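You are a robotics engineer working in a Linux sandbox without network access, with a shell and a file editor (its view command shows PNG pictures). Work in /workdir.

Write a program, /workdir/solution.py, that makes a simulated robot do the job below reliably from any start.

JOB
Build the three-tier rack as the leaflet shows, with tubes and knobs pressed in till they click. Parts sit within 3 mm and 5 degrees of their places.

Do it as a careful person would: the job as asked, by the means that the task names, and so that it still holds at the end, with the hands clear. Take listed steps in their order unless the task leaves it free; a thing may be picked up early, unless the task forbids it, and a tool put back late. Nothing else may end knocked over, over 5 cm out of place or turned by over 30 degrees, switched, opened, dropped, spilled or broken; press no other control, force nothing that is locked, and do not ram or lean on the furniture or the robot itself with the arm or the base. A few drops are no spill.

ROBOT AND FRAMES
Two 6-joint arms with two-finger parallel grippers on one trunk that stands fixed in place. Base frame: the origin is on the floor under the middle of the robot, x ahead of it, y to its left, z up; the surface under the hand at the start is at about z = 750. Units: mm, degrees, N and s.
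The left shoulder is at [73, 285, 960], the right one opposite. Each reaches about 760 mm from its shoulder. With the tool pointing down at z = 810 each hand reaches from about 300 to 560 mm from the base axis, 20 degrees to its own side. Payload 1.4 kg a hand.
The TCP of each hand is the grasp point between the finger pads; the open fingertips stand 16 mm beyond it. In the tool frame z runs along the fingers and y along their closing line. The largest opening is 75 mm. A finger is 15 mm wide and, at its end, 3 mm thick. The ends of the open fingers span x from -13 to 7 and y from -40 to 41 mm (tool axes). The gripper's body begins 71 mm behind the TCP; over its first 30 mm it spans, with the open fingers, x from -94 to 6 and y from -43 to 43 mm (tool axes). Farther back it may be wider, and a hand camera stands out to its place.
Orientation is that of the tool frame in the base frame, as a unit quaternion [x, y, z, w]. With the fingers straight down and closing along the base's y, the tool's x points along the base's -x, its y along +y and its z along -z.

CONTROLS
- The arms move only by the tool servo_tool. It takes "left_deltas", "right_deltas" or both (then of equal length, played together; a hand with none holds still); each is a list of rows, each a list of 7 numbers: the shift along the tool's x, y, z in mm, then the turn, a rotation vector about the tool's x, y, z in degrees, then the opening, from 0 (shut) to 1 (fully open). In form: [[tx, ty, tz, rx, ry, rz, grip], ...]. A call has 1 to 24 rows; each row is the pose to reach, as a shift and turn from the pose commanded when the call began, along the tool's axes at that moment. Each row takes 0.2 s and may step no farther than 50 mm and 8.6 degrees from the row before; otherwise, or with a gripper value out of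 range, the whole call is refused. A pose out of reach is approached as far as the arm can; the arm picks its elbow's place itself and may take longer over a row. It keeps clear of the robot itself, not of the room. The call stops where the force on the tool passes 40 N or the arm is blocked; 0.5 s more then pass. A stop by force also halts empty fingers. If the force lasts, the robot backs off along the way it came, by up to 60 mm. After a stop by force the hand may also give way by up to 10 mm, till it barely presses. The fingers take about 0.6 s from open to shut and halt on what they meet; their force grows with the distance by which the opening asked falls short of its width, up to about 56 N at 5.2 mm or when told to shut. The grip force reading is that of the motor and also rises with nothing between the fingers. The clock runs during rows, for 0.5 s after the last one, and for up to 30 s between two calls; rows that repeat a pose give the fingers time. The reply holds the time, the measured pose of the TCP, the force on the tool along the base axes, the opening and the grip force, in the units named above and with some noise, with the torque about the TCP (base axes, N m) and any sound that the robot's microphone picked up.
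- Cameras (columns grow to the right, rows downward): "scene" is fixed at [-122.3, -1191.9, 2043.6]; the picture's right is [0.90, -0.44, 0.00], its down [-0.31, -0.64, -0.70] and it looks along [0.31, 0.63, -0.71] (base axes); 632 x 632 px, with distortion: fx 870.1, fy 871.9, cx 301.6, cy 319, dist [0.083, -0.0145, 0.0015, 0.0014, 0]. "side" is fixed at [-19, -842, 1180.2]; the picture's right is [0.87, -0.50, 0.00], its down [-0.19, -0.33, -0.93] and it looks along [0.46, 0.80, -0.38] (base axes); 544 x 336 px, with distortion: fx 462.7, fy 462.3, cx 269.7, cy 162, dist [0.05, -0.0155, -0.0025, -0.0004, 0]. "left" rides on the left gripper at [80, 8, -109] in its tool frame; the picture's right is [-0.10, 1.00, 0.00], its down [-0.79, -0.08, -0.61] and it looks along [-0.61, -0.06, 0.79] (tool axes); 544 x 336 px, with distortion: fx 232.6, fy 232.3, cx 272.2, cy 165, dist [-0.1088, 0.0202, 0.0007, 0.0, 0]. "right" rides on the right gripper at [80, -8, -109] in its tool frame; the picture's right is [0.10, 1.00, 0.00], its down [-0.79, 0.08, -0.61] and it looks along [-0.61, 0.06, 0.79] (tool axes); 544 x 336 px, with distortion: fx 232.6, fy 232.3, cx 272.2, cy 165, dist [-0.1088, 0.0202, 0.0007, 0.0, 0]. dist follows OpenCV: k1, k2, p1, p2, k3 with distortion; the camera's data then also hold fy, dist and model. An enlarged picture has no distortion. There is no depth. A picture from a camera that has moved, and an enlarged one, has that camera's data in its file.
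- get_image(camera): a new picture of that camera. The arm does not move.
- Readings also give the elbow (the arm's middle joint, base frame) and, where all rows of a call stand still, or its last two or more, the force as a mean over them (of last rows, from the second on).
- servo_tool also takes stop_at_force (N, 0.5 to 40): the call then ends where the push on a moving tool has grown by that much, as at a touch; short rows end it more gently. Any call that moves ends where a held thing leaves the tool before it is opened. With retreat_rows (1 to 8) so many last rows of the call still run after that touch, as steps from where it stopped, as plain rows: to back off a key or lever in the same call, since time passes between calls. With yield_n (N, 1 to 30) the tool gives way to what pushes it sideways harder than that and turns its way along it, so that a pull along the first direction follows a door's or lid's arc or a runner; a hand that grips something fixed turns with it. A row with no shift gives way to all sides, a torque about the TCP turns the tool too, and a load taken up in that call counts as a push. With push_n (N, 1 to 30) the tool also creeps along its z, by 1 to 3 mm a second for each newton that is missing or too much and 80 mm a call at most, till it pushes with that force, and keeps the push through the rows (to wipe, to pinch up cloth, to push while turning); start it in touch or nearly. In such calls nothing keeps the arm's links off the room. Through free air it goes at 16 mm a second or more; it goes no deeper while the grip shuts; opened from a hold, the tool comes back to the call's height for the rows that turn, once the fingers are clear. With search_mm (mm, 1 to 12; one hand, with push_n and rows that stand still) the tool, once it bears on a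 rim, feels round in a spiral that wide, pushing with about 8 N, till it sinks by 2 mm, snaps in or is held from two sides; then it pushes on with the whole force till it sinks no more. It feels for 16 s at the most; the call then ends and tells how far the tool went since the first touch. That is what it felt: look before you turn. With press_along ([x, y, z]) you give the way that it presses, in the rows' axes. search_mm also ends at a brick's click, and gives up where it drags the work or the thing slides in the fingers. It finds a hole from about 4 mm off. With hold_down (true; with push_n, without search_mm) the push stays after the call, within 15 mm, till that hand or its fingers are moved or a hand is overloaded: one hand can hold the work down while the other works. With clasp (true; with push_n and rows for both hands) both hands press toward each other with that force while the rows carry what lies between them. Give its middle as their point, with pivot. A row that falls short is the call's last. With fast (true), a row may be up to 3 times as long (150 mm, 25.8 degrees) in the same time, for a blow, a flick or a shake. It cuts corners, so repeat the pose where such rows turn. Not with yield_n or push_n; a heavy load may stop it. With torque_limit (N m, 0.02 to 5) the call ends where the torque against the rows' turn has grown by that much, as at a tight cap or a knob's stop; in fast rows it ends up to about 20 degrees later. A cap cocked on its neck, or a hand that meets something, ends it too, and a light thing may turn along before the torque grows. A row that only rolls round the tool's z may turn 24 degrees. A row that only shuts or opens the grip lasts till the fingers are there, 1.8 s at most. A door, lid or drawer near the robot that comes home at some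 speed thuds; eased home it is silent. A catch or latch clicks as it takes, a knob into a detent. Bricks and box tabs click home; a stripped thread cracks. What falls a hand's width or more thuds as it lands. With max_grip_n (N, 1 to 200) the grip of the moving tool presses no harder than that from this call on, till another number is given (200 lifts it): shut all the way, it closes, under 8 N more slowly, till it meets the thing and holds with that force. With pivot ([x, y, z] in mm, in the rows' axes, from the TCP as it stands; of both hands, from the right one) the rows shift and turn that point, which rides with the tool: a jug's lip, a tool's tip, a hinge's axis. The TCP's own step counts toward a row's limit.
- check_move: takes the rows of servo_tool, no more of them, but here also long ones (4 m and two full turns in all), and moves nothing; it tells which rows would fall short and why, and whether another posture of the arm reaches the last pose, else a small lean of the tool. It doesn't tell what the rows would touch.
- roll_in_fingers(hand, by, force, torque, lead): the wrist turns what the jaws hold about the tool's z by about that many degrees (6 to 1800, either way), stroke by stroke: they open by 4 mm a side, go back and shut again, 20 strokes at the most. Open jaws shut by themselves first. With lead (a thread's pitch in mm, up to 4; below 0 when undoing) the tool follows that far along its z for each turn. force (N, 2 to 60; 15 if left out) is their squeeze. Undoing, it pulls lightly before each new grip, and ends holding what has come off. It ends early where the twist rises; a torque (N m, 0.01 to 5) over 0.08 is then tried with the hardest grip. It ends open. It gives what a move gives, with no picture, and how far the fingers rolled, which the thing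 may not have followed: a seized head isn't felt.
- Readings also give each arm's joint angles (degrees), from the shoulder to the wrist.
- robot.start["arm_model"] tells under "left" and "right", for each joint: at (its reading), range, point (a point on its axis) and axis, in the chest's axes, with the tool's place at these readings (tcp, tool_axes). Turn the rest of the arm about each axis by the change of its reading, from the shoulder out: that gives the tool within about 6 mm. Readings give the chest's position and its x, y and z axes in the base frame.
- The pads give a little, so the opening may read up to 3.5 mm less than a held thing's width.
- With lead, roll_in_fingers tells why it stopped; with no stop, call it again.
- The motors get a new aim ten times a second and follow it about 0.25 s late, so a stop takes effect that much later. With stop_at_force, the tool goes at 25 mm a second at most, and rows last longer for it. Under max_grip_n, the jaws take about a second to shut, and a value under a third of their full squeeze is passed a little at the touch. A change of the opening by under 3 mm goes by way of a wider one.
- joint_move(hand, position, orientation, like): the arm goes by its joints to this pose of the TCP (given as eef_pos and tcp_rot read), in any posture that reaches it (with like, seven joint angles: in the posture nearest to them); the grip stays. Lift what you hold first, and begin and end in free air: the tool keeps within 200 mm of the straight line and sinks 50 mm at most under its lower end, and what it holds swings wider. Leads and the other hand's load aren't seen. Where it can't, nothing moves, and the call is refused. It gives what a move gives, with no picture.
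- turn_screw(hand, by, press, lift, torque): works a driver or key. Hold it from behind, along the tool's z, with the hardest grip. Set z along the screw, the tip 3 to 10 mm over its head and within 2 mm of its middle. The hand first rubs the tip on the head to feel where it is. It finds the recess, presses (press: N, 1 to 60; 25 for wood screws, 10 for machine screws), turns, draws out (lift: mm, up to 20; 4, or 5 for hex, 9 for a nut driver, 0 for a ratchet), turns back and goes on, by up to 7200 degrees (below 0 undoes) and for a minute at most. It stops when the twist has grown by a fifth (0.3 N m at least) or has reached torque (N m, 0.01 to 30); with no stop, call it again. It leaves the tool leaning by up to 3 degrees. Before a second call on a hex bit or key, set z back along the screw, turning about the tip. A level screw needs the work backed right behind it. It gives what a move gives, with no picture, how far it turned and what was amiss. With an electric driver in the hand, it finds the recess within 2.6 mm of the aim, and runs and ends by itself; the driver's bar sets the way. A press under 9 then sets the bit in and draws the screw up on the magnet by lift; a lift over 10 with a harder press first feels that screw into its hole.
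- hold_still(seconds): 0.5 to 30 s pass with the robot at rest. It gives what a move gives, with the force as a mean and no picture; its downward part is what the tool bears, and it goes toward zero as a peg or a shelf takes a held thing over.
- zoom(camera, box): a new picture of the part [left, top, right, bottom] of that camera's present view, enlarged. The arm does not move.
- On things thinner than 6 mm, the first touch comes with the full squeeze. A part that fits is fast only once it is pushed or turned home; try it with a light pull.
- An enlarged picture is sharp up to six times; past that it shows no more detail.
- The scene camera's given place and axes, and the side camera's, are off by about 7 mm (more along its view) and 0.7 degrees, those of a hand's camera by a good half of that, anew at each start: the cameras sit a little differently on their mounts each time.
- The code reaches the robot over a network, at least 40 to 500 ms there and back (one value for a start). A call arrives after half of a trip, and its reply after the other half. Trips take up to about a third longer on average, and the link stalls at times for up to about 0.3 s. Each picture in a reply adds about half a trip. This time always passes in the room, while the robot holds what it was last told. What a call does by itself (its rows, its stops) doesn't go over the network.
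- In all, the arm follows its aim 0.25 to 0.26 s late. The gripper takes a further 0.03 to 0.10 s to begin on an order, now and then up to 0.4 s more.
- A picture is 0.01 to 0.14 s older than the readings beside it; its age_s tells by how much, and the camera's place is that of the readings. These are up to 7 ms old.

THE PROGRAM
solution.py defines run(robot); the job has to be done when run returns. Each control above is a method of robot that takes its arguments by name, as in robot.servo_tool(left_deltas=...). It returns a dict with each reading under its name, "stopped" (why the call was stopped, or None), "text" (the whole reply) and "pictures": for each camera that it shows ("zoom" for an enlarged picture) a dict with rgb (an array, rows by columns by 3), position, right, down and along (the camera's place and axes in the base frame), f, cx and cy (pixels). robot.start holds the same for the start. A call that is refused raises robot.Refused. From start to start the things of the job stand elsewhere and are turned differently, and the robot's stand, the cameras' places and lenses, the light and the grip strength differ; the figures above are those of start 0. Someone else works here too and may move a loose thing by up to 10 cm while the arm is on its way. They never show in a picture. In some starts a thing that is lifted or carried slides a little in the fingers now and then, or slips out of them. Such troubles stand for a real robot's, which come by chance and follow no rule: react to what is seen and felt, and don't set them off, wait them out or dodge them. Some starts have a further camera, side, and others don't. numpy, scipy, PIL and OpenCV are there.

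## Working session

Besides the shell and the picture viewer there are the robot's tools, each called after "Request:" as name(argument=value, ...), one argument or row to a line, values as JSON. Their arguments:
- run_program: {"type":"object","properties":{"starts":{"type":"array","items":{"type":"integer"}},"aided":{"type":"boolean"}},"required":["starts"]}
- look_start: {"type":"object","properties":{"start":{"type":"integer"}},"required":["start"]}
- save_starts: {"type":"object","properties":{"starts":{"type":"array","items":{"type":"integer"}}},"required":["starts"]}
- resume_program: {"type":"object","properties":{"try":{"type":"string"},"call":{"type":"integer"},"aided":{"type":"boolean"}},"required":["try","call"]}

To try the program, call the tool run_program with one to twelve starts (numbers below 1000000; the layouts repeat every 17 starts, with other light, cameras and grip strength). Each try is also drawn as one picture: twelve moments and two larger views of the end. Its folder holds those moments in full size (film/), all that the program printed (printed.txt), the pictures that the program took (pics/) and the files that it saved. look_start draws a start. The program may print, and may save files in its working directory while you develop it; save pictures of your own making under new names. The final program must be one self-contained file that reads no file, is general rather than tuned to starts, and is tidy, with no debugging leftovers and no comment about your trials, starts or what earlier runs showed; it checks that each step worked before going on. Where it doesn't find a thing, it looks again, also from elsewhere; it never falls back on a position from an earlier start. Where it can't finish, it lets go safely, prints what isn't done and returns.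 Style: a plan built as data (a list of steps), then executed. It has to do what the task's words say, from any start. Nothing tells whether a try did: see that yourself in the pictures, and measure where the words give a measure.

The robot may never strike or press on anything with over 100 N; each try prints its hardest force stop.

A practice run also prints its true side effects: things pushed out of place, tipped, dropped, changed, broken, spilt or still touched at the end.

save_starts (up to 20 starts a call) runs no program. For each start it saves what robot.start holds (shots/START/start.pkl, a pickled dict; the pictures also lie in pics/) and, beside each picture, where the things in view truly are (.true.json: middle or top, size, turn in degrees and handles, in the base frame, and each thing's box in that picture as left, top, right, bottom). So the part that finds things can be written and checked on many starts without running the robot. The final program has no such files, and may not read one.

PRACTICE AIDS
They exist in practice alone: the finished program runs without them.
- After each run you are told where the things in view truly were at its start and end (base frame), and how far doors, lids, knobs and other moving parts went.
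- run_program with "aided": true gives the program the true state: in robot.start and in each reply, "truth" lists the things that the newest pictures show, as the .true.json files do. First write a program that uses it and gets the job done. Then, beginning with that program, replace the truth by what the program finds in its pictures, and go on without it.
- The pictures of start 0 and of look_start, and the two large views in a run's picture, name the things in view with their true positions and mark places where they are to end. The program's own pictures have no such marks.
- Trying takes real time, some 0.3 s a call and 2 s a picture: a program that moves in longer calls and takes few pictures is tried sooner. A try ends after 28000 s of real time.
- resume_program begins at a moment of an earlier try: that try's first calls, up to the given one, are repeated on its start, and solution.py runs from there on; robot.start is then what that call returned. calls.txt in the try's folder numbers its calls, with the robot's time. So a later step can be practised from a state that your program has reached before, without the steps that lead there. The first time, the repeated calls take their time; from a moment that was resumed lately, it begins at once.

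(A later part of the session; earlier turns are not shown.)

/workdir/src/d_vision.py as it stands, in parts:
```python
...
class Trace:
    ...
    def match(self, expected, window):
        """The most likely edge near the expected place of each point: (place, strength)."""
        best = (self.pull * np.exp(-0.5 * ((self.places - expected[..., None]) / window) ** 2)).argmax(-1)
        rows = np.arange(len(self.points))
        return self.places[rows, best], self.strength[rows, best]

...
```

```bash
cd /workdir; cat src/h_plan* src/i_fitting*
```

```text
# ---------------------------------------------------------------- choosing grasps, places and viewpoints

HOVER = 65.0        # height from which a part is measured, and to which it is lifted
APPROACH = 25.0     # gap at which a part arrives over its seat
HANDY, AWKWARD, LOST_CAUSE = 6.0, 9.0, 30.0     # costs of a move

Option = namedtuple("Option", "cost part arm grasp goal")


class Goal(namedtuple("Goal", "pose tray")):
    """Where a part is to go: a pose in the frame of a tray, or on the bare table if there is no tray."""

    def world(self):
        return self.tray.world() @ self.pose if self.tray else self.pose

    def over(self, kind, gap, aside=0.0):
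        """The pose of a part whose entry points are this far over their place."""
        return self.world() @ move(-aside, 0, kind.depth + gap)

    def arrival(self, kind):
        return self.over(kind, APPROACH, 1.8 * kind.aside) if self.tray else move(z=HOVER) @ self.pose

    def end(self, kind):
        """Its pose, and the shift from there to where a part arrives."""
        return self.world(), np.rint(self.arrival(kind) - self.world())[:3, 3]


def excess(value, limit, unit):
    return (np.maximum(value - limit, 0) / unit) ** 2


def by_cost(options):
    return min(filter(None, options), key=lambda option: option.cost, default=None)


def cheapest(choices, surcharge):
    """The best of (cost, ...) choices once a surcharge is added, which is only worked out for the promising ones."""
    best = (math.inf,)
    for cost, *rest in sorted(choices, key=lambda choice: choice[0]):
        if cost >= best[0]:
            break
        cost += surcharge(*rest)
        if cost < best[0]:
            best = (cost, *rest)
    return best if best[0] < math.inf else None


def remembered(function):
    """Spare a function of (arm, tool pose, numbers) from working the same case twice."""
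    results = {}

    def recall(arm, tool, *numbers):
        key = (arm, np.rint(tool * 50).astype(int).tobytes(), numbers)
        if key not in results:
            results[key] = function(arm, tool, *numbers)
        return results[key]
    return recall


class Planner:
    """Weighs the ways to move one part by how strained the arm is and how crowded the hand."""

    def __init__(self, part, room):
        self.part, self.room = part, room._replace(floor=TABLE + 8)
        self.effort, self.crowding = remembered(self.effort), remembered(self.crowding)

    def effort(self, arm, tool, *lift):
        worst = strain(arm.reach(tool))
        for shift in {lift, (0, 0, lift[2])} if worst < math.inf else ():
            worst = max(worst, strain(arm.reach(move(*shift) @ tool)))
        return worst if worst == math.inf else worst + excess(tool[0, 3], 600, 60) + 3 * arm.setbacks_near(tool)

    def crowding(self, arm, tool, opening, *lift):
        gap = math.inf
        for share in (0, 1 / 3, 1):
            q = arm.reach(move(*np.multiply(lift, share)) @ tool)
            gap = min(gap, -1 if q is None else self.room.clearance(arm, q, opening))
            if gap < 1.5:
                return math.inf
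        return excess(14, gap, 5)

    def holds(self, arms, goals=None):
        """The pairs (arm, grasp) that can take the part where it is, or let it go at one of the goals."""
        kind = self.part.kind
        holds = [(arm, arm.hold()) for arm in arms if arm.held is self.part and not goals]
        ends = [goal.end(kind) for goal in goals or [Goal(self.part.world(), None)]]
        return holds or [(arm, grasp) for arm, grasp in itertools.product(arms, kind.grasps)
                         if any(self.effort(arm, pose @ grasp.pose, *lift) < math.inf for pose, lift in ends)]

    def best(self, holds, start, goals, roughly=False):
        """The best option from a start (None if the part is in hand) to one of the goals, or None."""
        ends, choices = [(goal, *goal.end(self.part.kind)) for goal in goals], []
        for arm, grasp in holds:
            cost = grasp.cost + (0 if start is None else self.effort(arm, start @ grasp.pose, 0, 0, HOVER))
            if cost < math.inf:
                choices += [(cost + self.effort(arm, pose @ grasp.pose, *lift), arm, grasp, goal, pose, lift)
                            for goal, pose, lift in ends]

        def surcharge(arm, grasp, _, pose, lift):
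            cost = 0 if start is None else self.crowding(arm, start @ grasp.pose, grasp.opening, 0, 0, HOVER)
            return cost if cost == math.inf else cost + self.crowding(arm, pose @ grasp.pose, grasp.release, *lift)

        best = cheapest(choices, (lambda *_: 0) if roughly else surcharge)
        return best and Option(best[0], self.part, *best[1:4])

    def direct(self, arms, goals):
        """The best way straight to one of the goals, with the part as it stands or as it is held."""
        return self.best(self.holds(arms), self.start(), goals)

    def start(self):
        return None if self.part.parent else self.part.world()

    def detour(self, arms, places, later, goals):
        """The best way to one of these places on the table, counting in how the later planner can go on to the goals."""
        kind, holds, later_holds = self.part.kind, self.holds(arms), later.holds(arms, goals)

        def weigh(rest, roughly=False):
            option = self.best(holds, self.start(), [Goal(rest @ twin, None) for twin in kind.twins()], roughly)
            onward = option and later.best(later_holds, rest, goals, roughly)
            return option and option._replace(cost=option.cost / 2 + (onward.cost if onward else LOST_CAUSE))

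        rests = [move(*place) @ move(z=kind.stand) @ rz(angle) for place in places for angle in range(0, kind.period or 1, 30)]
        best = None
        for rough in sorted(filter(None, (weigh(rest, True) for rest in rests)), key=lambda option: option.cost)[:60]:
            if best is None or rough.cost < best.cost - 0.5:
                best = by_cost([best, weigh(rough.goal.pose)])
        return best


def rack_cloud(site, knobs=True):
    """Points all over the rack as it will stand."""
    trays = [apply(site @ move(z=tier * TIER), tray.shape.cloud) for tier, tray in enumerate(TRAYS)]
    pegs = [apply(site @ move(z=tier * TIER) @ seat, kind.shape.cloud)
            for tier, kind in enumerate([TUBE, TUBE] + [KNOB] * knobs) for seat in kind.seats]
    return np.vstack(trays + pegs)


def seat_goals(kind, tray, taken=()):
    """For each free seat the goals that fill it. Pegs begin far from the right arm; cups near it, where only it reaches."""
    free = [seat for seat in kind.seats if all(norm(seat[:3, 3] - part.pose[:3, 3]) > 10 for part in taken)]
    free.sort(key=lambda seat: norm((tray.world() @ seat)[:2, 3] - arm_base(-1)[:2]), reverse=kind is not CUP)
    return [[Goal(seat @ twin, tray) for twin in kind.twins()] for seat in free]


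def top_tray(site):
    return Node(site @ move(z=2 * TIER), None)


def choose_site(bench, tray):
    """The place for the green tray: on bare table, broadside to the right arm, in reach of both and clear of other parts."""
    sites = [move(*place) @ rz(yaw) for place in grid((250, 441), (-150, 221), 10, TABLE + GREEN.stand)
             for yaw in range(0, 180, 15)]
    sites = np.array([tray.world()] + sites)
    posts, outline = (np.einsum("sij,pj->spi", sites, np.c_[points, np.zeros(len(points)), np.ones(len(points))])
                      for points in (POSTS, list(itertools.product(np.linspace(-90, 90, 9), (-48, 0, 48)))))
    bare = bench.bare_around(outline).min(1)
    cost = excess(28, bare, 8) + 50 * (bare < 14) + 1.0 * (np.arange(len(sites)) > 0)
    rays = sites[:, :2, 3] - arm_base(-1)[:2]
    cost += excess(np.arcsin(np.abs((rays * sites[:, :2, 0]).sum(1)) / norm(rays)) / RAD, 10, 14)
    for arm, unit in zip(bench.arms, (50, 28)):
        cost += excess(norm(posts[..., :2] - arm_base(arm.side)[:2]).max(1), 460, unit)
    for part in bench.parts:
        if part is not tray:
            rays = apply(part.world(), part.shape.corners[::max(1, len(part.shape.corners) // 30)]) - sites[:, None, :3, 3]
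            local = np.einsum("spi,sij->spj", rays, sites[:, :3, :2])
            gap = norm(np.maximum(np.abs(local) - [97, 55], 0)).min(1)
            cost += np.minimum(excess(60, gap, 25), 1.5) if part.kind in (CUP, KNOB) else excess(70, gap, 22)
    empty = Room(np.zeros((0, 3)), TABLE, [], None)
    dividers = [Planner(part, empty) for part in bench.parts if part.kind is DIVIDER]

    def surcharge(site):
        """The top tier is the farthest reach, and a divider cannot be put down to be gripped anew."""
        cup = Planner(Part(CUP, site), empty._replace(cloud=rack_cloud(site)))
        options = [cup.best(cup.holds(bench.arms, goals), None, goals) for goals in seat_goals(CUP, top_tray(site))]
        options += [divider.direct(bench.arms, *seat_goals(DIVIDER, top_tray(site))) for divider in dividers]
        return max(option.cost if option else LOST_CAUSE for option in options) / 2

    return cheapest([(cost[i], sites[i]) for i in np.argsort(cost)[:200]], surcharge)[1]


def free_places(bench, part, cloud):
    """Places on the bare table with room for a part, well apart from each other, the roomiest first."""
    places = grid((230, 621), (-450, 600), 15, TABLE)
    size = norm(part.shape.corners[:, :2] - part.shape.middle[:2]).max()
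    places = places[bench.bare_around(places) > size + 8]
    gaps = KDTree(cloud[:, :2]).query(places[:, :2])[0] - size
    chosen = []
    for i in np.argsort(-np.minimum(gaps, 70) + np.abs(places[:, :2] - (400, 0)) @ (0.1, 0.05)):
        if gaps[i] > 20 and all(norm(places[i] - place) > 45 for place in chosen):
            chosen.append(places[i])
    return chosen


def viewpoint(bench, watcher, worker, postures, points, screens):
    """A posture from which the watcher sees these points across the worker's own line of sight, or None."""
    target, eye = points.mean(0), (worker.hand.pose @ worker.mount)[:3, 3]
    heading = bearing(target - arm_base(watcher.side))
    room = bench.room()._replace(bystander=np.vstack([spheres for q in postures for spheres in arm_spheres(worker.side, q)]))
    screens = screens + worker.solids()
    choices = []
    for turn, lean, aside, over in itertools.product(range(-80, 81, 20), range(-14, 59, 12), (0, -20, 20, -38, 38), (20, 6)):
        axes, sight = pointing(heading + turn, lean), (watcher.mount @ rx(over) @ ry(aside))[:3, 2]
        ray = apply(axes, sight)
        across = angle_between(ray * [1, 1, 0], (target - eye) * [1, 1, 0])
        cost = ((across - 90) / 35) ** 2 + abs(aside) / 50 + ((angle_between(ray, -UP) - 52) / 16) ** 2 + (20 - over) / 30
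        for distance in (220, 260, 300, 350, 410):
            q = watcher.reach(move(*(target - apply(axes, watcher.mount[:3, 3] + distance * sight))) @ axes)
            if strain(q) < 5:
                choices.append((cost + 0.5 * strain(q) + distance / 80 + norm(q - watcher.aim) / 150, q))

    def surcharge(q):
        if room.clearance(watcher, q, watcher.opening) < 25:
            return math.inf
        tool = watcher.pose_at(q)
        own = [(solid, tool @ pose) for solid, pose in gripper_solids(watcher.opening)[:5]]
        unseen = ~watcher.lens.covers(watcher.lens.pixels(apply(inv(tool @ watcher.mount), points)), 12)
        return 8 * (unseen | hidden(points, (tool @ watcher.mount)[:3, 3], screens + own, -3)).mean()

    best = cheapest(choices, surcharge)


# ---------------------------------------------------------------- putting a part into its seat

PRESS_FORCES = (7, 11, 15, 19, 24, 29)
DITHER = [(0, 0), (0, 0), (-0.6, 0), (0.6, 0), (0, 0.6), (0, -0.6)]


class Fitting:
    """One go at seating the part in an arm's hand, with the other hand's camera watching from the side if it can."""

    def __init__(self, bench, arm, goal):
        self.bench, self.arm, self.goal = bench, arm, goal
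        self.part, self.kind = arm.held, arm.held.kind
        self.eyes, self.aim = [arm], np.zeros(2)

    def tool(self, gap, aside=0.0):
        """The tool's pose that has the entry points this far over where they are aimed."""
        return self.goal.over(self.kind, gap, aside) @ move(*self.aim) @ inv(self.part.pose)

    def watch(self):
        """Measure the part against its seat. Gives how far each entry point is from where it has to end."""
        bench, part, kind, tray = self.bench, self.part, self.kind, self.goal.tray
        pegs = [p for p in bench.parts if p.parent is tray and p.kind is TUBE and kind in TRAYS]
        around = apply(self.goal.world(), kind.entry[:, None] + box(*[(-28, 28)] * 3)).reshape(-1, 3)
        views = [bench.view(arm, np.vstack([part.corners(10), around])) for arm in self.eyes]
        if not bench.fit(views, [part], pegs or [tray], helpers=[tray] * bool(pegs)):
            raise Trouble(f"the {kind.name} and its seat are not both to be seen")
        for arm in self.eyes:
            arm.trust_look()
        return apply(inv(self.goal.world()) @ part.world(), kind.entry) - kind.entry

    def arrive(self):
        bench, arm, kind, watcher = self.bench, self.arm, self.kind, self.bench.other(self.arm)
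        bench.travel(arm, arm.joints(self.goal.arrival(kind) @ inv(self.part.pose)))
        arm.check_hold()
        points = np.vstack([apply(self.goal.over(kind, gap), kind.entry) for gap in (0, 6, 14, 25)])
        screens = solids_of(p for p in bench.parts if p not in (self.part, self.goal.tray) and not (kind in TRAYS and p.seat))
        watcher.forget_look()
        place = viewpoint(bench, watcher, arm, [arm.q, arm.joints(self.tool(-kind.depth))], points, screens)
        if place is None:
            bench.park(watcher)
        else:
            bench.travel(watcher, place)
            self.eyes = bench.arms
        self.watch()

    def line_up(self):
        """Bring the entry points just over their place, correcting by sight."""
        kind = self.kind
        for tries in range(5):
            self.arm.run_up(self.tool(4, kind.aside))
            error = self.watch()[:, :2] + [kind.aside, 0] - self.aim
            if (np.abs(error) < (0.8 + 0.15 * tries) * kind.leeway).all():
                break
        if kind.aside:
            self.arm.slide(self.tool(4, -2), pace=4)

    def enter(self):
        """Lower it gently. Where it rests on an edge instead, aim the other way next time."""
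        for dither in DITHER:
            self.aim = np.clip(self.aim + dither, -2, 2)
            self.line_up()
            self.arm.heard = False
            self.arm.slide(self.tool(-7), pace=3)
            error = self.watch()
            if error[:, 2].max() < self.kind.depth - 2.5:
                return
            self.aim -= 0.6 * error[:, :2].mean(0)
            self.arm.slide(self.tool(6), pace=5)
        raise Trouble(f"the {self.kind.name} does not go in")

    def press_home(self):
        arm, kind = self.arm, self.kind
        arm.slide(self.tool(-kind.depth), pace=4)
        for force in PRESS_FORCES:
            if arm.heard or (self.tool(-kind.depth) - arm.hand.pose)[2, 3] > 4:
                break
            arm.push(-force * self.goal.world()[:3, 2], apply(self.part.world(), kind.entry[0]))
        arm.relax()
        if not arm.heard:
            raise Trouble(f"the {kind.name} did not click")

    def lower_home(self):
        for _ in range(3):
            self.arm.slide(self.tool(-self.kind.depth - 2), pace=4)
            height = self.watch()[:, 2].max()
            if height < 1.5:
                return
        if height > 5:
            raise Trouble(f"the {self.kind.name} does not go all the way in")

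    def verify(self):
        """Measure the part once it has been let go. If it is not in its place it counts as loose."""
        part = self.part
        part.set_seated(self.goal)
        part.cov = spread(1.5, 1.5, 1.5, 1.5, 1.5, 1.5)
        try:
            self.watch()
            change = offset(part.pose, self.goal.pose)
            if not part.kind.clicks and (norm(change[:3]) > 2.5 or norm(change[3:]) > 4.5):
                raise Trouble(f"the {part.kind.name} does not sit in its place")
        except Trouble:
            if not part.kind.clicks:
                part.set_loose(part.world())
                raise

    def run(self):
        with self.arm.heading_for(self.goal.world() @ inv(self.part.pose)):
            self.arrive()
            self.enter()
            (self.press_home if self.kind.clicks else self.lower_home)()
        self.arm.let_go()
        self.arm.rise(45)
        self.verify()
```

```bash
cd /workdir; cat src/j_job* src/z_dev*
```

```text
# ---------------------------------------------------------------- the job

ROUNDS, TROUBLES = 16, 7    # for one step


class Builder(Bench):
    def __init__(self, robot):
        super().__init__(robot)
        self.site, self.trays = None, []

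    def loose(self, kind):
        return [part for part in self.parts if part.kind is kind and part.parent is None and part.seat is None]

    def holder(self):
        return next((arm for arm in self.arms if arm.held), None)

    # ---- deciding

    def planner(self, part, foresee=False):
        """A planner for a part on the bench as it is, or as it will be once the rack stands."""
        if not foresee:
            return Planner(part, self.room([part]))
        room = self.room([p for p in self.parts if p is part or p.kind not in (CUP, KNOB)])
        return Planner(part, room._replace(cloud=np.vstack([room.cloud, rack_cloud(self.site, part.kind is CUP)])))

    def detour(self, planner, later, goals):
        places = free_places(self, planner.part, np.vstack([planner.room.cloud, later.room.cloud]))
        return planner.detour(self.arms, places, later, goals)

    def choose(self, parts, seats):
        """The best way to fill one of the seats with one of the parts, or else to put a part where it is handier."""
        planners = [self.planner(part) for part in sorted(parts, key=lambda p: norm(p.middle() - self.site[:3, 3]))[:4]]
        best = by_cost(option._replace(cost=option.cost + 2 * rank + 0.3 * order)
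                       for rank, goals in enumerate(seats) for order, planner in enumerate(planners)
                       if (option := planner.direct(self.arms, goals)))
        for planner in planners:
            if planner.part.kind not in (TUBE, DIVIDER) and (best is None or best.cost > AWKWARD):
                option = self.detour(planner, planner, sum(seats, []))
                best = by_cost([best, option and option._replace(cost=option.cost + 5)])
        if best is None:
            raise Trouble(f"there is no way to take a {parts[0].kind.name} to its place")
        return best

    def at_hand(self, kind):
        """The parts of a kind to go on with: the one in hand, or else the loose ones."""
        if arm := self.holder():
            return [arm.held]
        if not self.loose(kind):
            self.search([kind])
        if not self.loose(kind):
            raise Trouble(f"no {kind.name} is to be seen")
        return self.loose(kind)

    # ---- taking and letting go

    def pick(self, option):
        """Measure the part from above and take it. Says whether it was still where the option assumed."""
        arm, part, grasp = option.arm, option.part, option.grasp

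        def tool(height=0.0):
            return move(z=height) @ part.world() @ grasp.pose

        def stayed(expected, shift):
            change = offset(tool(), expected)
            return norm(change[:3]) < shift and norm(change[3:]) < 7

        expected = tool()
        with arm.heading_for(expected):
            self.travel(arm, arm.joints(tool(HOVER)))
            arm.set_grip(grasp.opening)
            if self.locate(arm, part) is not part or not stayed(expected, 12):
                return False
            arm.trust_look()
            expected = tool()
            arm.slide(tool(HOVER - 15), tool())
            arm.settle(1.5)
            if self.fit([self.view(arm, part.corners(12))], [part]) and not stayed(expected, 5):
                arm.rise(HOVER)
                return False
            if not arm.take(part, grasp):
                arm.rise(HOVER)
                raise Trouble(f"the fingers did not close on the {part.kind.name}")
        arm.rise(HOVER)
        arm.check_hold()
        self.fit([self.view(arm, part.corners(12))], [part])
        return True

    def set_down(self, arm, goal):
        """Stand the part in hand on the table, and measure it there."""
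        part = arm.held

        def tool(height):
            return move(z=height) @ goal.pose @ inv(part.pose)

        with arm.heading_for(tool(0)):
            self.travel(arm, arm.joints(tool(HOVER)))
            arm.check_hold()
            self.fit([self.view(arm, part.corners(12))], [part])
            arm.slide(tool(HOVER - 15), tool(12))
            arm.settle(1.5)
            arm.slide(tool(-4), pace=4)
        arm.let_go()
        arm.rise(HOVER)
        self.locate(arm, part)

    def carry_out(self, option):
        """Take the part, unless it is in hand, and put it where the option says. Says whether it is now seated."""
        if option.arm.held or self.pick(option):
            if option.goal.tray:
                Fitting(self, option.arm, option.goal).run()
                return True
            self.set_down(option.arm, option.goal)
        return False

    # ---- the actions of the plan; each makes one move at most and says whether its step is done

    def clear_site(self, step):
        """Move the parts of a kind out from where the rack is to stand."""
        footprint = KDTree(rack_cloud(self.site)[:, :2])
        for part in self.at_hand(step.kind):
            if part.parent or footprint.query(apply(part.world(), part.shape.cloud)[:, :2])[0].min() < 22:
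                goals = sum(seat_goals(step.kind, top_tray(self.site)), [])
                option = self.detour(self.planner(part), self.planner(part, foresee=True), goals)
                if option is None:
                    raise Trouble(f"a {part.kind.name} is in the way and cannot be moved")
                return self.carry_out(option)
        return True

    def found_rack(self, step):
        """Stand the green tray level at the site."""
        tray, = self.at_hand(step.kind)
        pose = tray.world()
        turn = min(angle_between(pose[:3, 0], sign * self.site[:3, 0]) for sign in (1, -1))
        if tray.parent or norm(pose[:3, 3] - self.site[:3, 3]) > 14 or turn > 8 or angle_between(pose[:3, 2], UP) > 2.5:
            return self.carry_out(self.choose([tray], [[Goal(self.site @ twin, None) for twin in GREEN.twins()]]))
        tray.seat, tray.drift = Goal(pose, None), RACK_DRIFT
        self.site, self.trays = pose, [tray]
        return True

    def lay_ready(self, step):
        """While there is still room, put the parts of a kind where each can go straight to its seat on the top tray."""
        seats = seat_goals(step.kind, top_tray(self.site))
        planners = {part: self.planner(part, foresee=True) for part in self.at_hand(step.kind)}
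        for goals in seats[:len(planners)]:
            best = None if self.holder() else by_cost(planner.direct(self.arms, goals) for planner in planners.values())
            if best is None or best.cost > HANDY:
                option = by_cost(self.detour(self.planner(part), planner, goals) for part, planner in planners.items())
                if option and (self.holder() or option.cost < (best.cost - 2 if best else LOST_CAUSE)):
                    return self.carry_out(option)
            if best:
                del planners[best.part]
        return not self.holder()

    def fill_seat(self, step):
        """Put one more part of a kind into its seat."""
        tray = self.trays[step.tier]
        seats = seat_goals(step.kind, tray, [part for part in self.parts if part.parent is tray])
        option = self.choose(self.at_hand(step.kind), seats)
        seated = self.carry_out(option)
        if seated and step.kind in TRAYS:
            self.trays.append(option.part)
        return seated

    # ---- running the plan

    def prepare(self):
        self.calibrate()
        self.survey()
        self.site = choose_site(self, self.at_hand(GREEN)[0])

    def perform(self, step):
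        """Repeat a step's action till it is done, backing off after any trouble."""
        troubles = 0
        for _ in range(ROUNDS):
            try:
                self.back_off()
                if getattr(self, step.action)(step):
                    return
            except Trouble as trouble:
                troubles += 1
                if troubles == TROUBLES:
                    raise
                print("Starting over:", trouble)
        raise Trouble(f"the {step.kind.name} did not get to its place")

    def back_off(self):
        """Get the hands into free air, and look for whatever has been lost."""
        for arm in self.arms:
            if arm.held and not arm.holds():
                self.lose(arm.held)
                arm.held = None
                arm.set_grip(arm.grasp.opening)
            if self.room([arm.held]).clearance(arm, arm.q, arm.opening, arm.load()) < 8:
                arm.relax()
                arm.rise(55)
        if self.lost and not self.holder():
            kinds, self.lost = [part.kind for part in self.lost], []
            self.search(kinds)

    def finish(self):
        for arm in self.arms:
            self.park(arm)


def run(robot):
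    builder = Builder(robot)
    builder.prepare()
    for step in PLAN:
        builder.perform(step)
    builder.finish()
# ================================================================ DEV ONLY
import pickle as _pk, time as _tm, os as _os, traceback as _tb, sys as _sys
np.set_printoptions(precision=1, suppress=True, linewidth=170, sign=' ')
class _D: log=None; n=0; calls=0; t=0; fits=0; truth={}; save=True; pics=[]
def L(*a):
    if _D.log is None:_D.log=open('log.txt','w')
    print(f'[{_D.calls} {_D.t:.0f}s]',*a,file=_D.log,flush=True)
class _Rec:
    def __init__(s,r):s._r=r;s.start=r.start;s.Refused=r.Refused;s._f=open('rec.pkl','wb');s._keep('start',{},r.start)
    def _keep(s,name,kw,rep):
        _D.t=rep.get('time_s',_D.t);d=dict(rep);d.pop('text',None)
        d['pictures']={k:{**p,'rgb':cv2.imencode('.png',p['rgb'])[1]} for k,p in (rep.get('pictures') or {}).items() if k in('left','right','zoom')}
        _pk.dump((name,kw,d),s._f);s._f.flush()
        for t in rep.get('truth') or []:_D.truth.setdefault(t['name'],[]).append(t)
    def __getattr__(s,name):
        def f(**kw):
            rep=getattr(s._r,name)(**kw);_D.calls+=1;s._keep(name,kw,rep)
            if rep.get('stopped') or rep.get('heard'):L(name,'STOP',rep.get('stopped'),'HEARD',rep.get('heard'))
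            return rep
        return f
def draw_fit(f,name):
    ims=[]
    for v in f.views:
        im=(255*(np.clip(v.image[:,:,::-1],0,255)/255)**.6).astype(np.uint8).copy()
        for t in f.traces:
            if t.view is v:
                e=t.rows@f.step;w=t.window(.6);pl,st=t.match(e,w/2)
                for u,ok in zip(t.pixels+t.normals*e[:,None],(abs(pl-e)<w)&(st>.4)):cv2.circle(im,tuple(np.round(u*16).astype(int)),12,(0,255,0) if ok else (0,0,255),-1,cv2.LINE_AA,4)
        ims.append(cv2.resize(im,(544,336)))
    cv2.imwrite(name,np.hstack(ims),[cv2.IMWRITE_JPEG_QUALITY,85])
_Fit=Fit.__init__
def _fit(s,views,parts,scenery=(),rank=0):
    t=_tm.process_time();_Fit(s,views,parts,scenery,rank);_D.fits+=1
    nm=lambda p:getattr(getattr(p,'kind',None),'name','fingers').split()[0]
    if views[0].lens.distortion is None or nm(parts[0])=='fingers':
        L(f'  fit{_D.fits} r{rank} {_tm.process_time()-t:.2f}s s{s.surprise():.1f}',*[f'{nm(p)} {s.quality(p):.2f}'+str([f"{a:.2f}/{len(t.points)}" for t,a in s.shares.items() if t.part is p]).replace("'","") for p in parts],parts[0].world()[:3,3],f'col {colour_share(views[0],parts[0]):.2f}' if hasattr(parts[0],'kind') else '')
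        if _D.save:draw_fit(s,f'f{_D.fits:03d}.jpg')
Fit.__init__=_fit
_sb=Bench.solve_bias
def _solve(s,sights,tray):
    w=_sb(s,sights,tray);L('bias',*[np.r_[a.bias,offset(a.footing@move(*arm_base(a.side)),move(*arm_base(a.side)))[:5]].round(1).tolist() for a in s.arms],w,tray.pose[:3,3]);return w
Bench.solve_bias=_solve
def show_parts(b):
    for p in b.parts:
        T=p.world();L('part',p.kind.name,p.middle(),f'yaw {bearing(T[:3,0]):.1f} tilt {angle_between(T[:3,2],UP):.1f} bottom {p.bottom():.1f}')
def _wrap(cls,name,after=None,before=None):
    f=getattr(cls,name)
    def g(s,*a,**k):
        if before:before(s,*a,**k)
        r=f(s,*a,**k)
        if after:after(s,r,*a,**k)
        return r
    setattr(cls,name,g)
def _tool(T):
    return f'{T[:3,3]} hd {bearing(-T[:3,0]+T[:3,2]*1e-3):.0f} lean {angle_between(T[:3,2],-UP):.0f}'
def _opt(o):
    return f'{o.part.kind.name} at {o.part.middle()} {o.arm.name} cost {o.cost:.1f} pick {_tool(o.part.world()@o.grasp.pose)} place {_tool(o.goal.world()@o.grasp.pose)} {"seat" if o.goal.tray else "TABLE"}'
_wrap(Builder,'pick',lambda s,r,o:L('picked',r,f'open {o.arm.opening:.1f}','inhand',offset(inv(o.part.pose),o.grasp.pose) if r else ''),lambda s,o:L('PICK',_opt(o)))
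_wrap(Fitting,'watch',lambda s,r:L('watch',len(s.eyes),str(r).replace('\n',''),'rot',offset(inv(s.goal.world())@s.part.world(),np.eye(4))[3:],'miss',s.arm.miss()[:3],'inhand',offset(inv(s.part.pose),s.arm.grasp.pose) if s.arm.held else '','aim',s.aim))
_wrap(Arm,'push',lambda s,r,f,p:L('push',f,s.hand.pose[:3,3],s.heard))
_wrap(Arm,'set_grip',lambda s,r,o:L('grip',s.name,o,f'{s.opening:.1f}','miss',s.miss()))
_wrap(Bench,'travel',lambda s,r,a,q:L('travel',a.name,_tool(a.hand.pose),'miss',a.miss()[:3]))
def _surveyed(s,r):
    show_parts(s);L('missing',{k.name:s.missing(k) for k in KINDS if s.missing(k)})
_wrap(Bench,'survey',_surveyed)
def draw_map(s,name):
    im=cv2.cvtColor((60+np.clip(s.space,0,40)*2+80*(s.space>0)).astype(np.uint8),cv2.COLOR_GRAY2BGR);im=cv2.resize(im,None,fx=3,fy=3,interpolation=0)
    for c,col in [(s.fixtures,(0,120,200)),(rack_cloud(s.site)[::5],(255,0,0))]+[(apply(p.world(),p.shape.cloud),(0,0,255)) for p in s.parts]:
        for u in ((c[:,:2]-[BENCH[0][0],BENCH[1][0]])*3/MAP_CELL+1).astype(int):cv2.circle(im,tuple(u),0,col)
    cv2.imwrite(name,im.transpose(1,0,2)[::-1,::-1])
class _P(_pk.Pickler):
    def persistent_id(s,o):
        if isinstance(o,Kind):return 'K'+o.name
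        if isinstance(o,Shape):return 'S'+[k.name for k in KINDS if k.shape is o][0]
        if isinstance(o,_Rec):return 'R'
        if isinstance(o,type) and o.__module__==__name__:return 'C'+o.__name__
class _U(_pk.Unpickler):
    def persistent_load(s,i):
        if i=='R':return s.robot
        if i[0]=='C':return globals()[i[1:]]
        k=[k for k in KINDS if k.name==i[1:]][0];return k if i[0]=='K' else k.shape
def load_state(path,robot=None):
    u=_U(open(path,'rb'));u.robot=robot;return u.load()
def _save(s,n):
    _P(open(f'state_{_D.calls:04d}.pkl','wb')).dump((n,_D.calls,s))
def _act(name):
    f=getattr(Builder,name)
    def act(s,step):
        _save(s,_D.n)
        try:return f(s,step)
        except Trouble as e:L('TROUBLE',repr(e),'|'.join(f.name for f in _tb.extract_tb(e.__traceback__)[1:] if f.name not in('g','f')));raise
    setattr(Builder,name,act)
for _n in {s.action for s in PLAN}:_act(_n)
_perform=Builder.perform
def _per(s,step):
    if _D.n<0:draw_map(s,'map.png');L('site',s.site[:3,3],bearing(s.site[:3,0]));_D.n=0
    L('======== STEP',_D.n,step.action,step.kind.name,step.tier)
    _perform(s,step)
    _D.n+=1
    if _D.n>=_D.stop:raise SystemExit
Builder.perform=_per
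_run=run
def run(robot):
    t=_tm.process_time();R=_Rec(robot);_D.n=-1
    cfg={};exec(open('/workdir/dev.cfg').read(),cfg);_D.stop=cfg.get('stop',99)
    if cfg.get('exp'):
        g=dict(globals());exec(open(cfg['exp']).read(),g);return g['exp'](R)
    if cfg.get('peek'):
        for c in ('left','right'):robot.get_image(camera=c)
        for c,bx in cfg['peek'].items():robot.zoom(camera=c,box=bx)
        return
    try:
        if robot.start['time_s']>0:
            import glob
            best=None
            for path in cfg['resume']:
                st=load_state(path,R)
                d=sum(norm(np.delete(np.array(robot.start[a.name+'_joint angles']),2)-a.reading) for a in st[2].arms) if 'left_joint angles' in robot.start else 0
                if best is None or d<best[0]:best=(d,st,path)
            _D.n,_D.calls,b=best[1];L('resume',best[2],best[0])
            for step in PLAN[_D.n:]:b.perform(step)
            b.finish()
        else:_run(R)
    except SystemExit:pass
    except Exception:L(_tb.format_exc());print(_tb.format_exc()[-400:])
    import resource;print(f'step {_D.n} calls {_D.calls} sim {_D.t:.0f}s cpu {_tm.process_time()-t:.0f}s mem {resource.getrusage(0).ru_maxrss//1024}')
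```

```bash
cd /workdir; cat ed.py | head -30; ls runs | tail -8; for s in 17 20 22 26 27 29; do tail -n 2 runs/017_start$s/printed.txt | cut -c1-200; done; awk '/STEP 11 /,/STEP 12 /' runs/017_start29/log.txt | grep -v ' fit' | cut -c1-220
```

```text
def sub(path,a,b,count=1):
    path='/workdir/src/'+[f for f in __import__('os').listdir('/workdir/src') if f.startswith(path)][0]
    s=open(path).read(); assert s.count(a)>=1,(path,a); assert count!=1 or s.count(a)==1,('many',path,a); open(path,'w').write(s.replace(a,b,count))
def between(path,a,b,new):
    """replace from the start of a up to (not including) b"""
    path='/workdir/src/'+[f for f in __import__('os').listdir('/workdir/src') if f.startswith(path)][0]
    s=open(path).read(); i=s.index(a); j=s.index(b,i+1) if b else len(s); open(path,'w').write(s[:i]+new+s[j:])
016_start7
016_start8
017_start17
017_start20
017_start22
017_start26
017_start27
017_start29

step 19 calls 884 sim 1070s cpu 136s mem 251

step 19 calls 882 sim 1038s cpu 174s mem 259

step 19 calls 901 sim 1171s cpu 219s mem 293

step 19 calls 1014 sim 1733s cpu 300s mem 267

step 21 calls 879 sim 1584s cpu 297s mem 299

step 17 calls 629 sim 908s cpu 149s mem 303
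[318 504s] ======== STEP 11 fill_seat divider 1
[318 504s] PICK divider at [ 297.7 -150.7  779.8] right cost 0.4 pick [ 294.8 -150.7  795.3] hd 0 lean 21 place [ 326.3   79.6  911.8] hd 60 lean 21 seat
[319 509s] travel right [ 296.5 -149.6  861.2] hd 1 lean 21 miss [-1.7 -1.1 -0.9]
[320 510s] grip right 22 21.8 miss [-0.3 -0.2  0.3 -0.   0.4  0.1]
[324 515s] grip right 0 2.7 miss [ 1.3  0.6  2.3 -0.  -0.3  0.3]
[327 519s] picked True open 2.7 inhand [ 0.2  0.4 -2.1  0.4 -0.4  0.1]
[328 522s] travel left [  289.7   362.7  1003.8] hd 16 lean 26 miss [ 0.9 -0.2 -2.1]
[329 526s] travel right [ 325.    78.5  963.9] hd 59 lean 20 miss [ 1.   0.9  2.5]
[330 528s] travel left [  282.7   267.6  1032. ] hd 1 lean 34 miss [ 0.8  0.3 -2.1]
[332 528s] watch 2 [[ 0.2  0.2 53.6] [-0.2  0.2 52.1]] rot [ 0.9 -0.1 -0.3] miss [ 1.  -0.3  1.2] inhand [ 0.1  1.2 -1.2  0.1 -0.4  0.3] aim [ 0.  0.]
[336 532s] watch 2 [[-0.4 -0.9 33.9] [-0.1 -0.9 33.2]] rot [ 0.4  0.1  0.2] miss [-1.  -0.4  1.7] inhand [-0.   1.2 -1.2  0.1 -0.5  0.3] aim [ 0.  0.]
[339 535s] watch 2 [[ 1.9 -2.  30.7] [ 1.6 -2.  32.3]] rot [-0.9  0.5 -0.2] miss [ 0.8 -2.4 -6.4] inhand [ 0.   1.2 -1.2  0.1 -0.5  0.4] aim [ 0.  0.]
[344 540s] watch 2 [[-0.5  2.1 33.1] [-0.8  2.1 32.3]] rot [ 0.5 -0.1 -0.2] miss [ 0.7  0.2  2.3] inhand [-0.   1.2 -1.2  0.2 -0.5  0.3] aim [-1.   1.2]
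[348 544s] watch 2 [[-0.9 -0.  36.2] [-0.8 -0.  37.1]] rot [-0.5  0.2  0.1] miss [ 0.1 -0.9 -0.9] inhand [-0.   1.2 -1.2  0.2 -0.5  0.2] aim [-1.   1.2]
[351 547s] watch 2 [[-0.7 -0.2 28.3] [-0.7 -0.2 29.2]] rot [-0.5  0.1 -0. ] miss [-0.3 -1.  -3.8] inhand [-0.   1.2 -1.2  0.2 -0.4  0.3] aim [-1.   1.2]
[356 553s] watch 2 [[-1.6  1.5 34.2] [-1.3  1.5 33.4]] rot [ 0.5  0.1  0.2] miss [ 0.1  0.1  1.4] inhand [-0.   1.2 -1.1  0.2 -0.5  0.2] aim [-1.2  1.3]
[359 556s] watch 2 [[ 0.5 -1.5 30.7] [ 0.4 -1.5 31.8]] rot [-0.7  0.2 -0.1] miss [ 0.3 -3.  -6.3] inhand [-0.   1.2 -1.2  0.2 -0.4  0.3] aim [-1.2  1.3]
[364 561s] watch 2 [[-0.2  1.2 35.7] [-0.2  1.2 35.7]] rot [ 0.  0. -0.] miss [-0.1 -0.9 -0.4] inhand [-0.   1.2 -1.2  0.3 -0.5  0.3] aim [-0.9  2. ]
[368 565s] watch 2 [[-0.3  0.7 36.9] [ 0.1  0.7 37.4]] rot [-0.3  0.2  0.3] miss [ 0.6 -1.5 -1.6] inhand [-0.   1.2 -1.2  0.3 -0.5  0.3] aim [-0.9  2. ]
[372 568s] watch 2 [[-0.5  2.1 34.9] [-0.7  2.1 34.5]] rot [ 0.2 -0.  -0.2] miss [ 0.  -0.1  0.9] inhand [-0.   1.2 -1.2  0.3 -0.5  0.3] aim [-0.9  2. ]
[375 572s] watch 2 [[ 0.2  0.8 28.9] [-0.1  0.8 30.2]] rot [-0.8  0.1 -0.1] miss [ 0.5 -0.9 -4.4] inhand [-0.   1.3 -1.3  0.2 -0.5  0.3] aim [-0.9  2. ]
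[380 577s] watch 2 [[-0.   1.6 34.6] [ 0.1  1.6 34.9]] rot [-0.2 -0.2  0.1] miss [ 0.6 -0.8  0.4] inhand [-0.   1.2 -1.2  0.2 -0.5  0.3] aim [-0.9  2. ]
[384 581s] watch 2 [[-1.1  2.6 35. ] [-0.9  2.6 34.7]] rot [ 0.2  0.2  0.1] miss [ 0.2  0.6  0.8] inhand [-0.1  1.1 -1.2  0.2 -0.5  0.3] aim [-0.9  2. ]
[387 584s] watch 2 [[-0.6  0.6 29.1] [-0.3  0.6 29.8]] rot [-0.4  0.2  0.2] miss [-0.  -1.7 -5.2] inhand [-0.1  1.2 -1.1  0.3 -0.5  0.3] aim [-0.9  2. ]
[392 590s] watch 2 [[-0.6  0.6 36.5] [-0.3  0.6 36.1]] rot [ 0.2  0.   0.2] miss [-0.  -0.3 -0.3] inhand [-0.1  1.2 -1.2  0.2 -0.5  0.3] aim [-0.6  1. ]
[395 593s] watch 2 [[ 1.  -0.2 31.9] [ 0.8 -0.2 33.6]] rot [-1.  -0.  -0.1] miss [ 1.1 -1.4 -7.8] inhand [-0.   1.1 -1.2  0.2 -0.5  0.3] aim [-0.6  1. ]
[396 596s] TROUBLE Trouble('the divider does not go in') fill_seat|carry_out|run|enter
[399 601s] travel right [ 325.8   80.5  969.6] hd 59 lean 21 miss [-0.1 -1.4 -2.1]
[400 602s] travel left [  280.9   267.   1030.4] hd 1 lean 34 miss [ 2.3  1.4 -0.3]
[402 602s] watch 2 [[ 0.7 -2.3 57. ] [-0.1 -2.3 57.5]] rot [-0.3  0.1 -0.5] miss [-0.  -1.7 -2. ] inhand [-0.   1.2 -1.1  0.1 -0.5  0.3] aim [ 0.  0.]
[406 606s] watch 2 [[ 0.1 -0.3 32.7] [ 0.1 -0.3 32.2]] rot [ 0.3 -0.   0. ] miss [-0.  -0.6  3. ] inhand [ 0.   1.3 -1.2  0.1 -0.5  0.3] aim [ 0.  0.]
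[409 609s] watch 2 [[ 0.8 -1.9 30.8] [ 0.3 -1.9 32.2]] rot [-0.8  0.3 -0.3] miss [ 0.3 -1.8 -6.5] inhand [ 0.   1.2 -1.2  0.2 -0.5  0.3] aim [ 0.  0.]
[414 614s] watch 2 [[-1.2  0.7 34.2] [-1.5  0.7 33.5]] rot [ 0.4  0.2 -0.2] miss [-1.9  0.1  1.4] inhand [-0.1  1.2 -1.1  0.2 -0.5  0.2] aim [-0.3  1.1]
[418 618s] watch 2 [[ 1.3 -0.2 35.6] [ 1.2 -0.2 35.6]] rot [ 0.   0.1 -0.1] miss [ 0.9 -1.8 -0.1] inhand [-0.   1.2 -1.1  0.2 -0.5  0.3] aim [-0.3  1.1]
[422 622s] watch 2 [[-0.7  2.1 35.1] [-0.7  2.1 35. ]] rot [ 0.1  0.1  0. ] miss [-0.1  0.8  0.6] inhand [-0.   1.2 -1.2  0.2 -0.5  0.2] aim [-0.3  1.1]
[425 625s] watch 2 [[ 0.5 -1.5 30.5] [ 0.4 -1.5 31.8]] rot [-0.8  0.1 -0. ] miss [-0.1 -2.4 -6.3] inhand [-0.   1.2 -1.2  0.2 -0.5  0.3] aim [-0.3  1.1]
[430 630s] watch 2 [[  0.1   2.1  37.1] [  0.5   2.1  38. ]] rot [-0.5  0.1  0.3] miss [ 1.4 -0.3 -2.3] inhand [-0.   1.2 -1.2  0.2 -0.5  0.3] aim [-1.2  2. ]
[434 634s] watch 2 [[-1.3  0.8 34.6] [-1.2  0.8 34. ]] rot [ 0.4 -0.   0.1] miss [-0.6 -1.2  1.5] inhand [-0.   1.2 -1.2  0.2 -0.5  0.3] aim [-1.2  2. ]
[437 637s] watch 2 [[-0.4  0.8 26.9] [-0.8  0.8 27.1]] rot [-0.1  0.1 -0.2] miss [ 0.1 -1.1 -2.2] inhand [-0.   1.3 -1.4  0.1 -0.5  0.3] aim [-1.2  2. ]
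[440 641s] watch 2 [[-0.4  0.3  0.8] [-0.2  0.3  2.2]] rot [-0.8  0.   0.1] miss [ 0.4 -1.6 -2.9] inhand [-0.1  1.4 -1.1  0.3 -0.5  0. ] aim [-1.2  2. ]
[443 643s] watch 2 [[-0.4  0.4  0.8] [-0.6  0.4  1.9]] rot [-0.6  0.1 -0.1] miss [ 0.  -1.3 -3.4] inhand [-0.1  1.4 -1.1  0.3 -0.5  0. ] aim [-1.2  2. ]
[446 645s] watch 2 [[-0.3  0.4  1. ] [-0.5  0.5  1.9]] rot [-0.5  0.1 -0.1] miss [ 0.1 -1.4 -3.4] inhand [-0.2  1.4 -1.1  0.2 -0.5  0. ] aim [-1.2  2. ]
[448 650s] grip right 22 22.1 miss [-1.   0.5 -0.  -0.2  0.   0.1]
[451 652s] watch 2 [[-0.2  0.4  0.9] [-0.6  0.4  0.8]] rot [ 0.1  0.4 -0.2] miss [ 1.1  0.7 -0.7] inhand  aim [-1.2  2. ]
[451 652s] ======== STEP 12 fill_seat tube 1
```

```bash
cd /workdir; cat dry.py; cat dryall.sh; cat lint.py | head -30
```

```text
"""dry.py LAYOUT... : kinematic dry run of the plan (no vision) on true layouts with random knobs"""
import sys,os,json,time;os.makedirs('/tmp/w',exist_ok=True);os.chdir('/tmp/w');sys.path.insert(0,'/workdir')
import solution as S
from solution import *
import pickle
S._D.save=False;S._D.stop=99;S._save=lambda *a:None;S.draw_map=lambda *a:None
V=os.environ.get('V');LOG=[]
def L(*a):
    t=' '.join(map(str,a));LOG.append(t)
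    if V and (V=='2' or not t.startswith(('travel','grip','watch','push','picked'))):print(t[:200],flush=True)
S.L=L
ref=pickle.load(open('/workdir/dryref.pkl','rb'))
def make(n,seed):
    st=pickle.load(open(f'/workdir/shots/{n}/start.pkl','rb'))
    class R:start=st;Refused=KeyError
    b=Builder(R);T=json.load(open(f'/workdir/shots/{n}/pics/000_scene.true.json'))['things']
    sh=np.mean([t['centre'] for t in T if 'tube' in t['name']],0)[:2]-[532.5,-350]
    for t in T:
        k=[k for k in KINDS if k.name.split()[0] in t['name']];k=DIVIDER if 'divider' in t['name'] else k[0]
        z={TUBE:772,DIVIDER:758,CUP:750}.get(k,796);P=move(*t['centre'][:2],z)@rz(t['yaw'])
        if k is DIVIDER:P=move(*t['centre'][:2],z)@rz(90)
        if k is CUP:P=P@move(-4)
        b.parts.append(Part(k,P))
    rng=np.random.default_rng(seed*100+n);b.note_stands()
    while b.missing(KNOB):
        p=rng.uniform((300,-450),(690,-60))
        if p[0]>630 and p[1]>-280:continue
        p+=sh
        if norm(b.room().cloud[:,:2]-p).min()>24:b.parts.append(Part(KNOB,move(*p,768)))
    b.space=cv2.warpAffine(ref,np.float32([[1,0,sh[0]/5],[0,1,sh[1]/5]]),ref.shape[::-1])
    b.floor=TABLE+55;b.furniture=furniture([sh+[532.5,-350]])
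    for a in b.arms:a.calibrated=True;a.note(posture(a.side,*PARKED));a.aim=a.q;a.command=a.q
    return b
ROWS=[0]
def send(s,cs):
    cs=list(cs);ROWS[0]+=len(cs)+3;s.command=cs[-1]
    s.opening=s.grip if s.grip>0 else s.grasp.width-1
    if not getattr(s,'pushing',0):s.note(cs[-1])
Arm.send=send;Arm.command_for=lambda s,q:q
def push(s,f,p):s.heard=True
Arm.push=push
Bench.view=lambda s,a,p=None:ROWS.__setitem__(0,ROWS[0]+2)
Bench.fit=lambda s,*a,**k:True
ov=S.viewpoint;NOVIEW=[]
def vp(*a):
    r=ov(*a)
    if r is None:NOVIEW.append(S._D.n)
    return r
S.viewpoint=vp
if __name__=='__main__':
  for n in map(int,sys.argv[1:]):
    LOG.clear();NOVIEW.clear();ROWS[0]=0;t=time.time();b=make(n,int(os.environ.get('SEED',0)));S._D.n=-1;res='ok'
    try:
        b.site=choose_site(b,b.loose(GREEN)[0])
        for step in PLAN:b.perform(step)
        b.finish()
    except Trouble as e:res='FAIL'
    costs=[(l.split()[1][:2]+l.split(' cost ')[0].split()[-1][0].upper()+l.split(' cost ')[1].split()[0]+('*' if 'TABLE' in l else '')) for l in LOG if l.startswith('PICK')]
    print(n,res,'step',S._D.n,f'{time.time()-t:.0f}s sim {ROWS[0]*.2:.0f}s site',b.site[:2,3],f'{bearing(b.site[:3,0]):.0f}','noview',NOVIEW,' '.join(costs),set(l[8:] for l in LOG if l.startswith('TROUBLE')),flush=True)
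#!/bin/bash
cd /workdir; for n in ${@:-0 1 2 3 4 5 6 7 8 9 10 11 12 13 14 15 16}; do echo $n; done | xargs -P2 -I{} sh -c 'timeout 250 python3 dry.py {} 2>&1 | grep -v "^Starting" | tail -3 || echo {} timeout' | sed -u 's/ diR[0-9.]* tuR[0-9.]* tuR[0-9.]* tuR[0-9.]* tuR[0-9.]*//g'
import ast,builtins,sys
src=open('/workdir/solution.py').read();t=ast.parse(src)
names={n.id for n in ast.walk(t) if isinstance(n,ast.Name) and isinstance(n.ctx,ast.Store)}|{n.name for n in ast.walk(t) if isinstance(n,(ast.FunctionDef,ast.ClassDef))}|{a.arg for n in ast.walk(t) if isinstance(n,ast.arguments) for a in n.args+n.kwonlyargs+[x for x in (n.vararg,n.kwarg) if x]}|{(a.asname or a.name) for n in ast.walk(t) if isinstance(n,(ast.Import,ast.ImportFrom)) for a in n.names}|{n.name for n in ast.walk(t) if isinstance(n,ast.ExceptHandler)}
used={n.id for n in ast.walk(t) if isinstance(n,ast.Name) and isinstance(n.ctx,ast.Load)}
print('undefined',used-names-set(dir(builtins)))
attrs={n.attr for n in ast.walk(t) if isinstance(n,ast.Attribute) and isinstance(n.ctx,ast.Load)}
stored={n.attr for n in ast.walk(t) if isinstance(n,ast.Attribute) and isinstance(n.ctx,ast.Store)}
print('unused',{n for n in names|stored if n and n not in used|attrs and not n.startswith('_')})
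own={n.attr for n in ast.walk(t) if isinstance(n,ast.Attribute) and isinstance(n.value,ast.Name) and n.value.id in('self','arm','bench','part','kind','watcher','view','fit')}
print('no such attr',own-stored-names)
```

```bash
cd /workdir; free -m; cat > stat.py <<'E'
import sys,re,glob
for d in sorted(glob.glob(f'/workdir/runs/{sys.argv[1]}_*'),key=lambda d:int(d.split('start')[1])):
    out=[];cur=None
    for l in open(d+'/log.txt'):
        m=re.match(r'\[(\d+) (\d+)s\] (.*)',l)
        if not m:continue
        t=int(m[2]);x=m[3]
        if x.startswith('===='):
            w=x.split();cur=dict(n=w[2],k=w[4][:2],t=t,w=0,p=0,T=0,u=0);out.append(cur)
        elif cur:
            cur['w']+=x.startswith('watch');cur['p']+=x.startswith('PICK');cur['T']+=x.startswith('TROUBLE');cur['u']+=x.startswith('push')
    print(d.split('_')[-1],f't0={out[0]["t"] if out else 0} end={t}',' '.join(f"{c['n']}{c['k']}:"+(f"w{c['w']}" if c['w'] else '')+(f"P{c['p']}" if c['p']!=1 or not c['w'] else '')+(f"u{c['u']}" if c['u']>1 else '')+(f"T{c['T']}" if c['T'] else '') for c in out if c['p'] or c['T']))
E
mv stat.py st.py; python3 st.py 017; awk '/STEP 17 /,0' runs/017_start29/log.txt | grep -v ' fit' | cut -c1-200 | head -5; ls runs/017_start29/state* | tail -3
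```

```text
               total        used        free      shared  buff/cache   available
Mem:            3984         340        3624          13         245        3644
Swap:              0           0           0
start17 t0=104 end=1070 0cu:P2 2gr:P1 3cu:P1 5di:w6 6tu:w4 7tu:w5 8tu:w6 9tu:w7 10pi:w6 11di:w6 12tu:w5 13tu:w5 14tu:w5u2 15tu:w6 16cr:w6 17di:w9 18kn:w5 19kn:w33u33T7
start20 t0=106 end=1038 2gr:P1 3cu:P2 5di:w9 6tu:w4 7tu:w6 8tu:w6 9tu:w5 10pi:w7 11di:w6 12tu:w6 13tu:w6 14tu:w5 15tu:w7 16cr:w6 17di:w13 18kn:w6 19kn:w28u28T7
start22 t0=148 end=1171 2gr:P1 3cu:P2T1 5di:w13 6tu:w4 7tu:w5 8tu:w5 9tu:w5 10pi:w8P2T1 11di:w6 12tu:w5 13tu:w7 14tu:w5 15tu:w6 16cr:w5 17di:w8 18kn:w6 19kn:w32u29T7
start26 t0=144 end=1733 0cu:P3 1kn:P1 2gr:P1 5di:w15 6tu:w4 7tu:w8 8tu:w5 9tu:w4 10pi:w5 11di:w6 12tu:w4 13tu:w5 14tu:w4 15tu:w5 16cr:w8 17di:w15P2 18kn:w20u24T4 19kn:w27u24T7
start27 t0=158 end=1584 0cu:P1 2gr:P1 5di:w7 6tu:w5 7tu:w5 8tu:w5 9tu:w5 10pi:w8 11di:w6 12tu:w8 13tu:w7 14tu:w4 15tu:w4 16cr:w6P2 17di:w8 18kn:w4 19kn:w5 20kn:w30P3u21T5 21kn:P0T7
start29 t0=138 end=908 2gr:P1 5di:w7 6tu:w4 7tu:w5 8tu:w5 9tu:w7 10pi:w5 11di:w31T1 12tu:w4 13tu:w4 14tu:w5 15tu:w7 16cr:w9 17di:P0T7
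[629 908s] ======== STEP 17 fill_seat divider 2
[629 908s] TROUBLE Trouble('there is no way to take a divider to its place') fill_seat|choose
[629 908s] TROUBLE Trouble('there is no way to take a divider to its place') fill_seat|choose
[629 908s] TROUBLE Trouble('there is no way to take a divider to its place') fill_seat|choose
[629 908s] TROUBLE Trouble('there is no way to take a divider to its place') fill_seat|choose
runs/017_start29/state_0541.pkl
runs/017_start29/state_0582.pkl
runs/017_start29/state_0629.pkl
```

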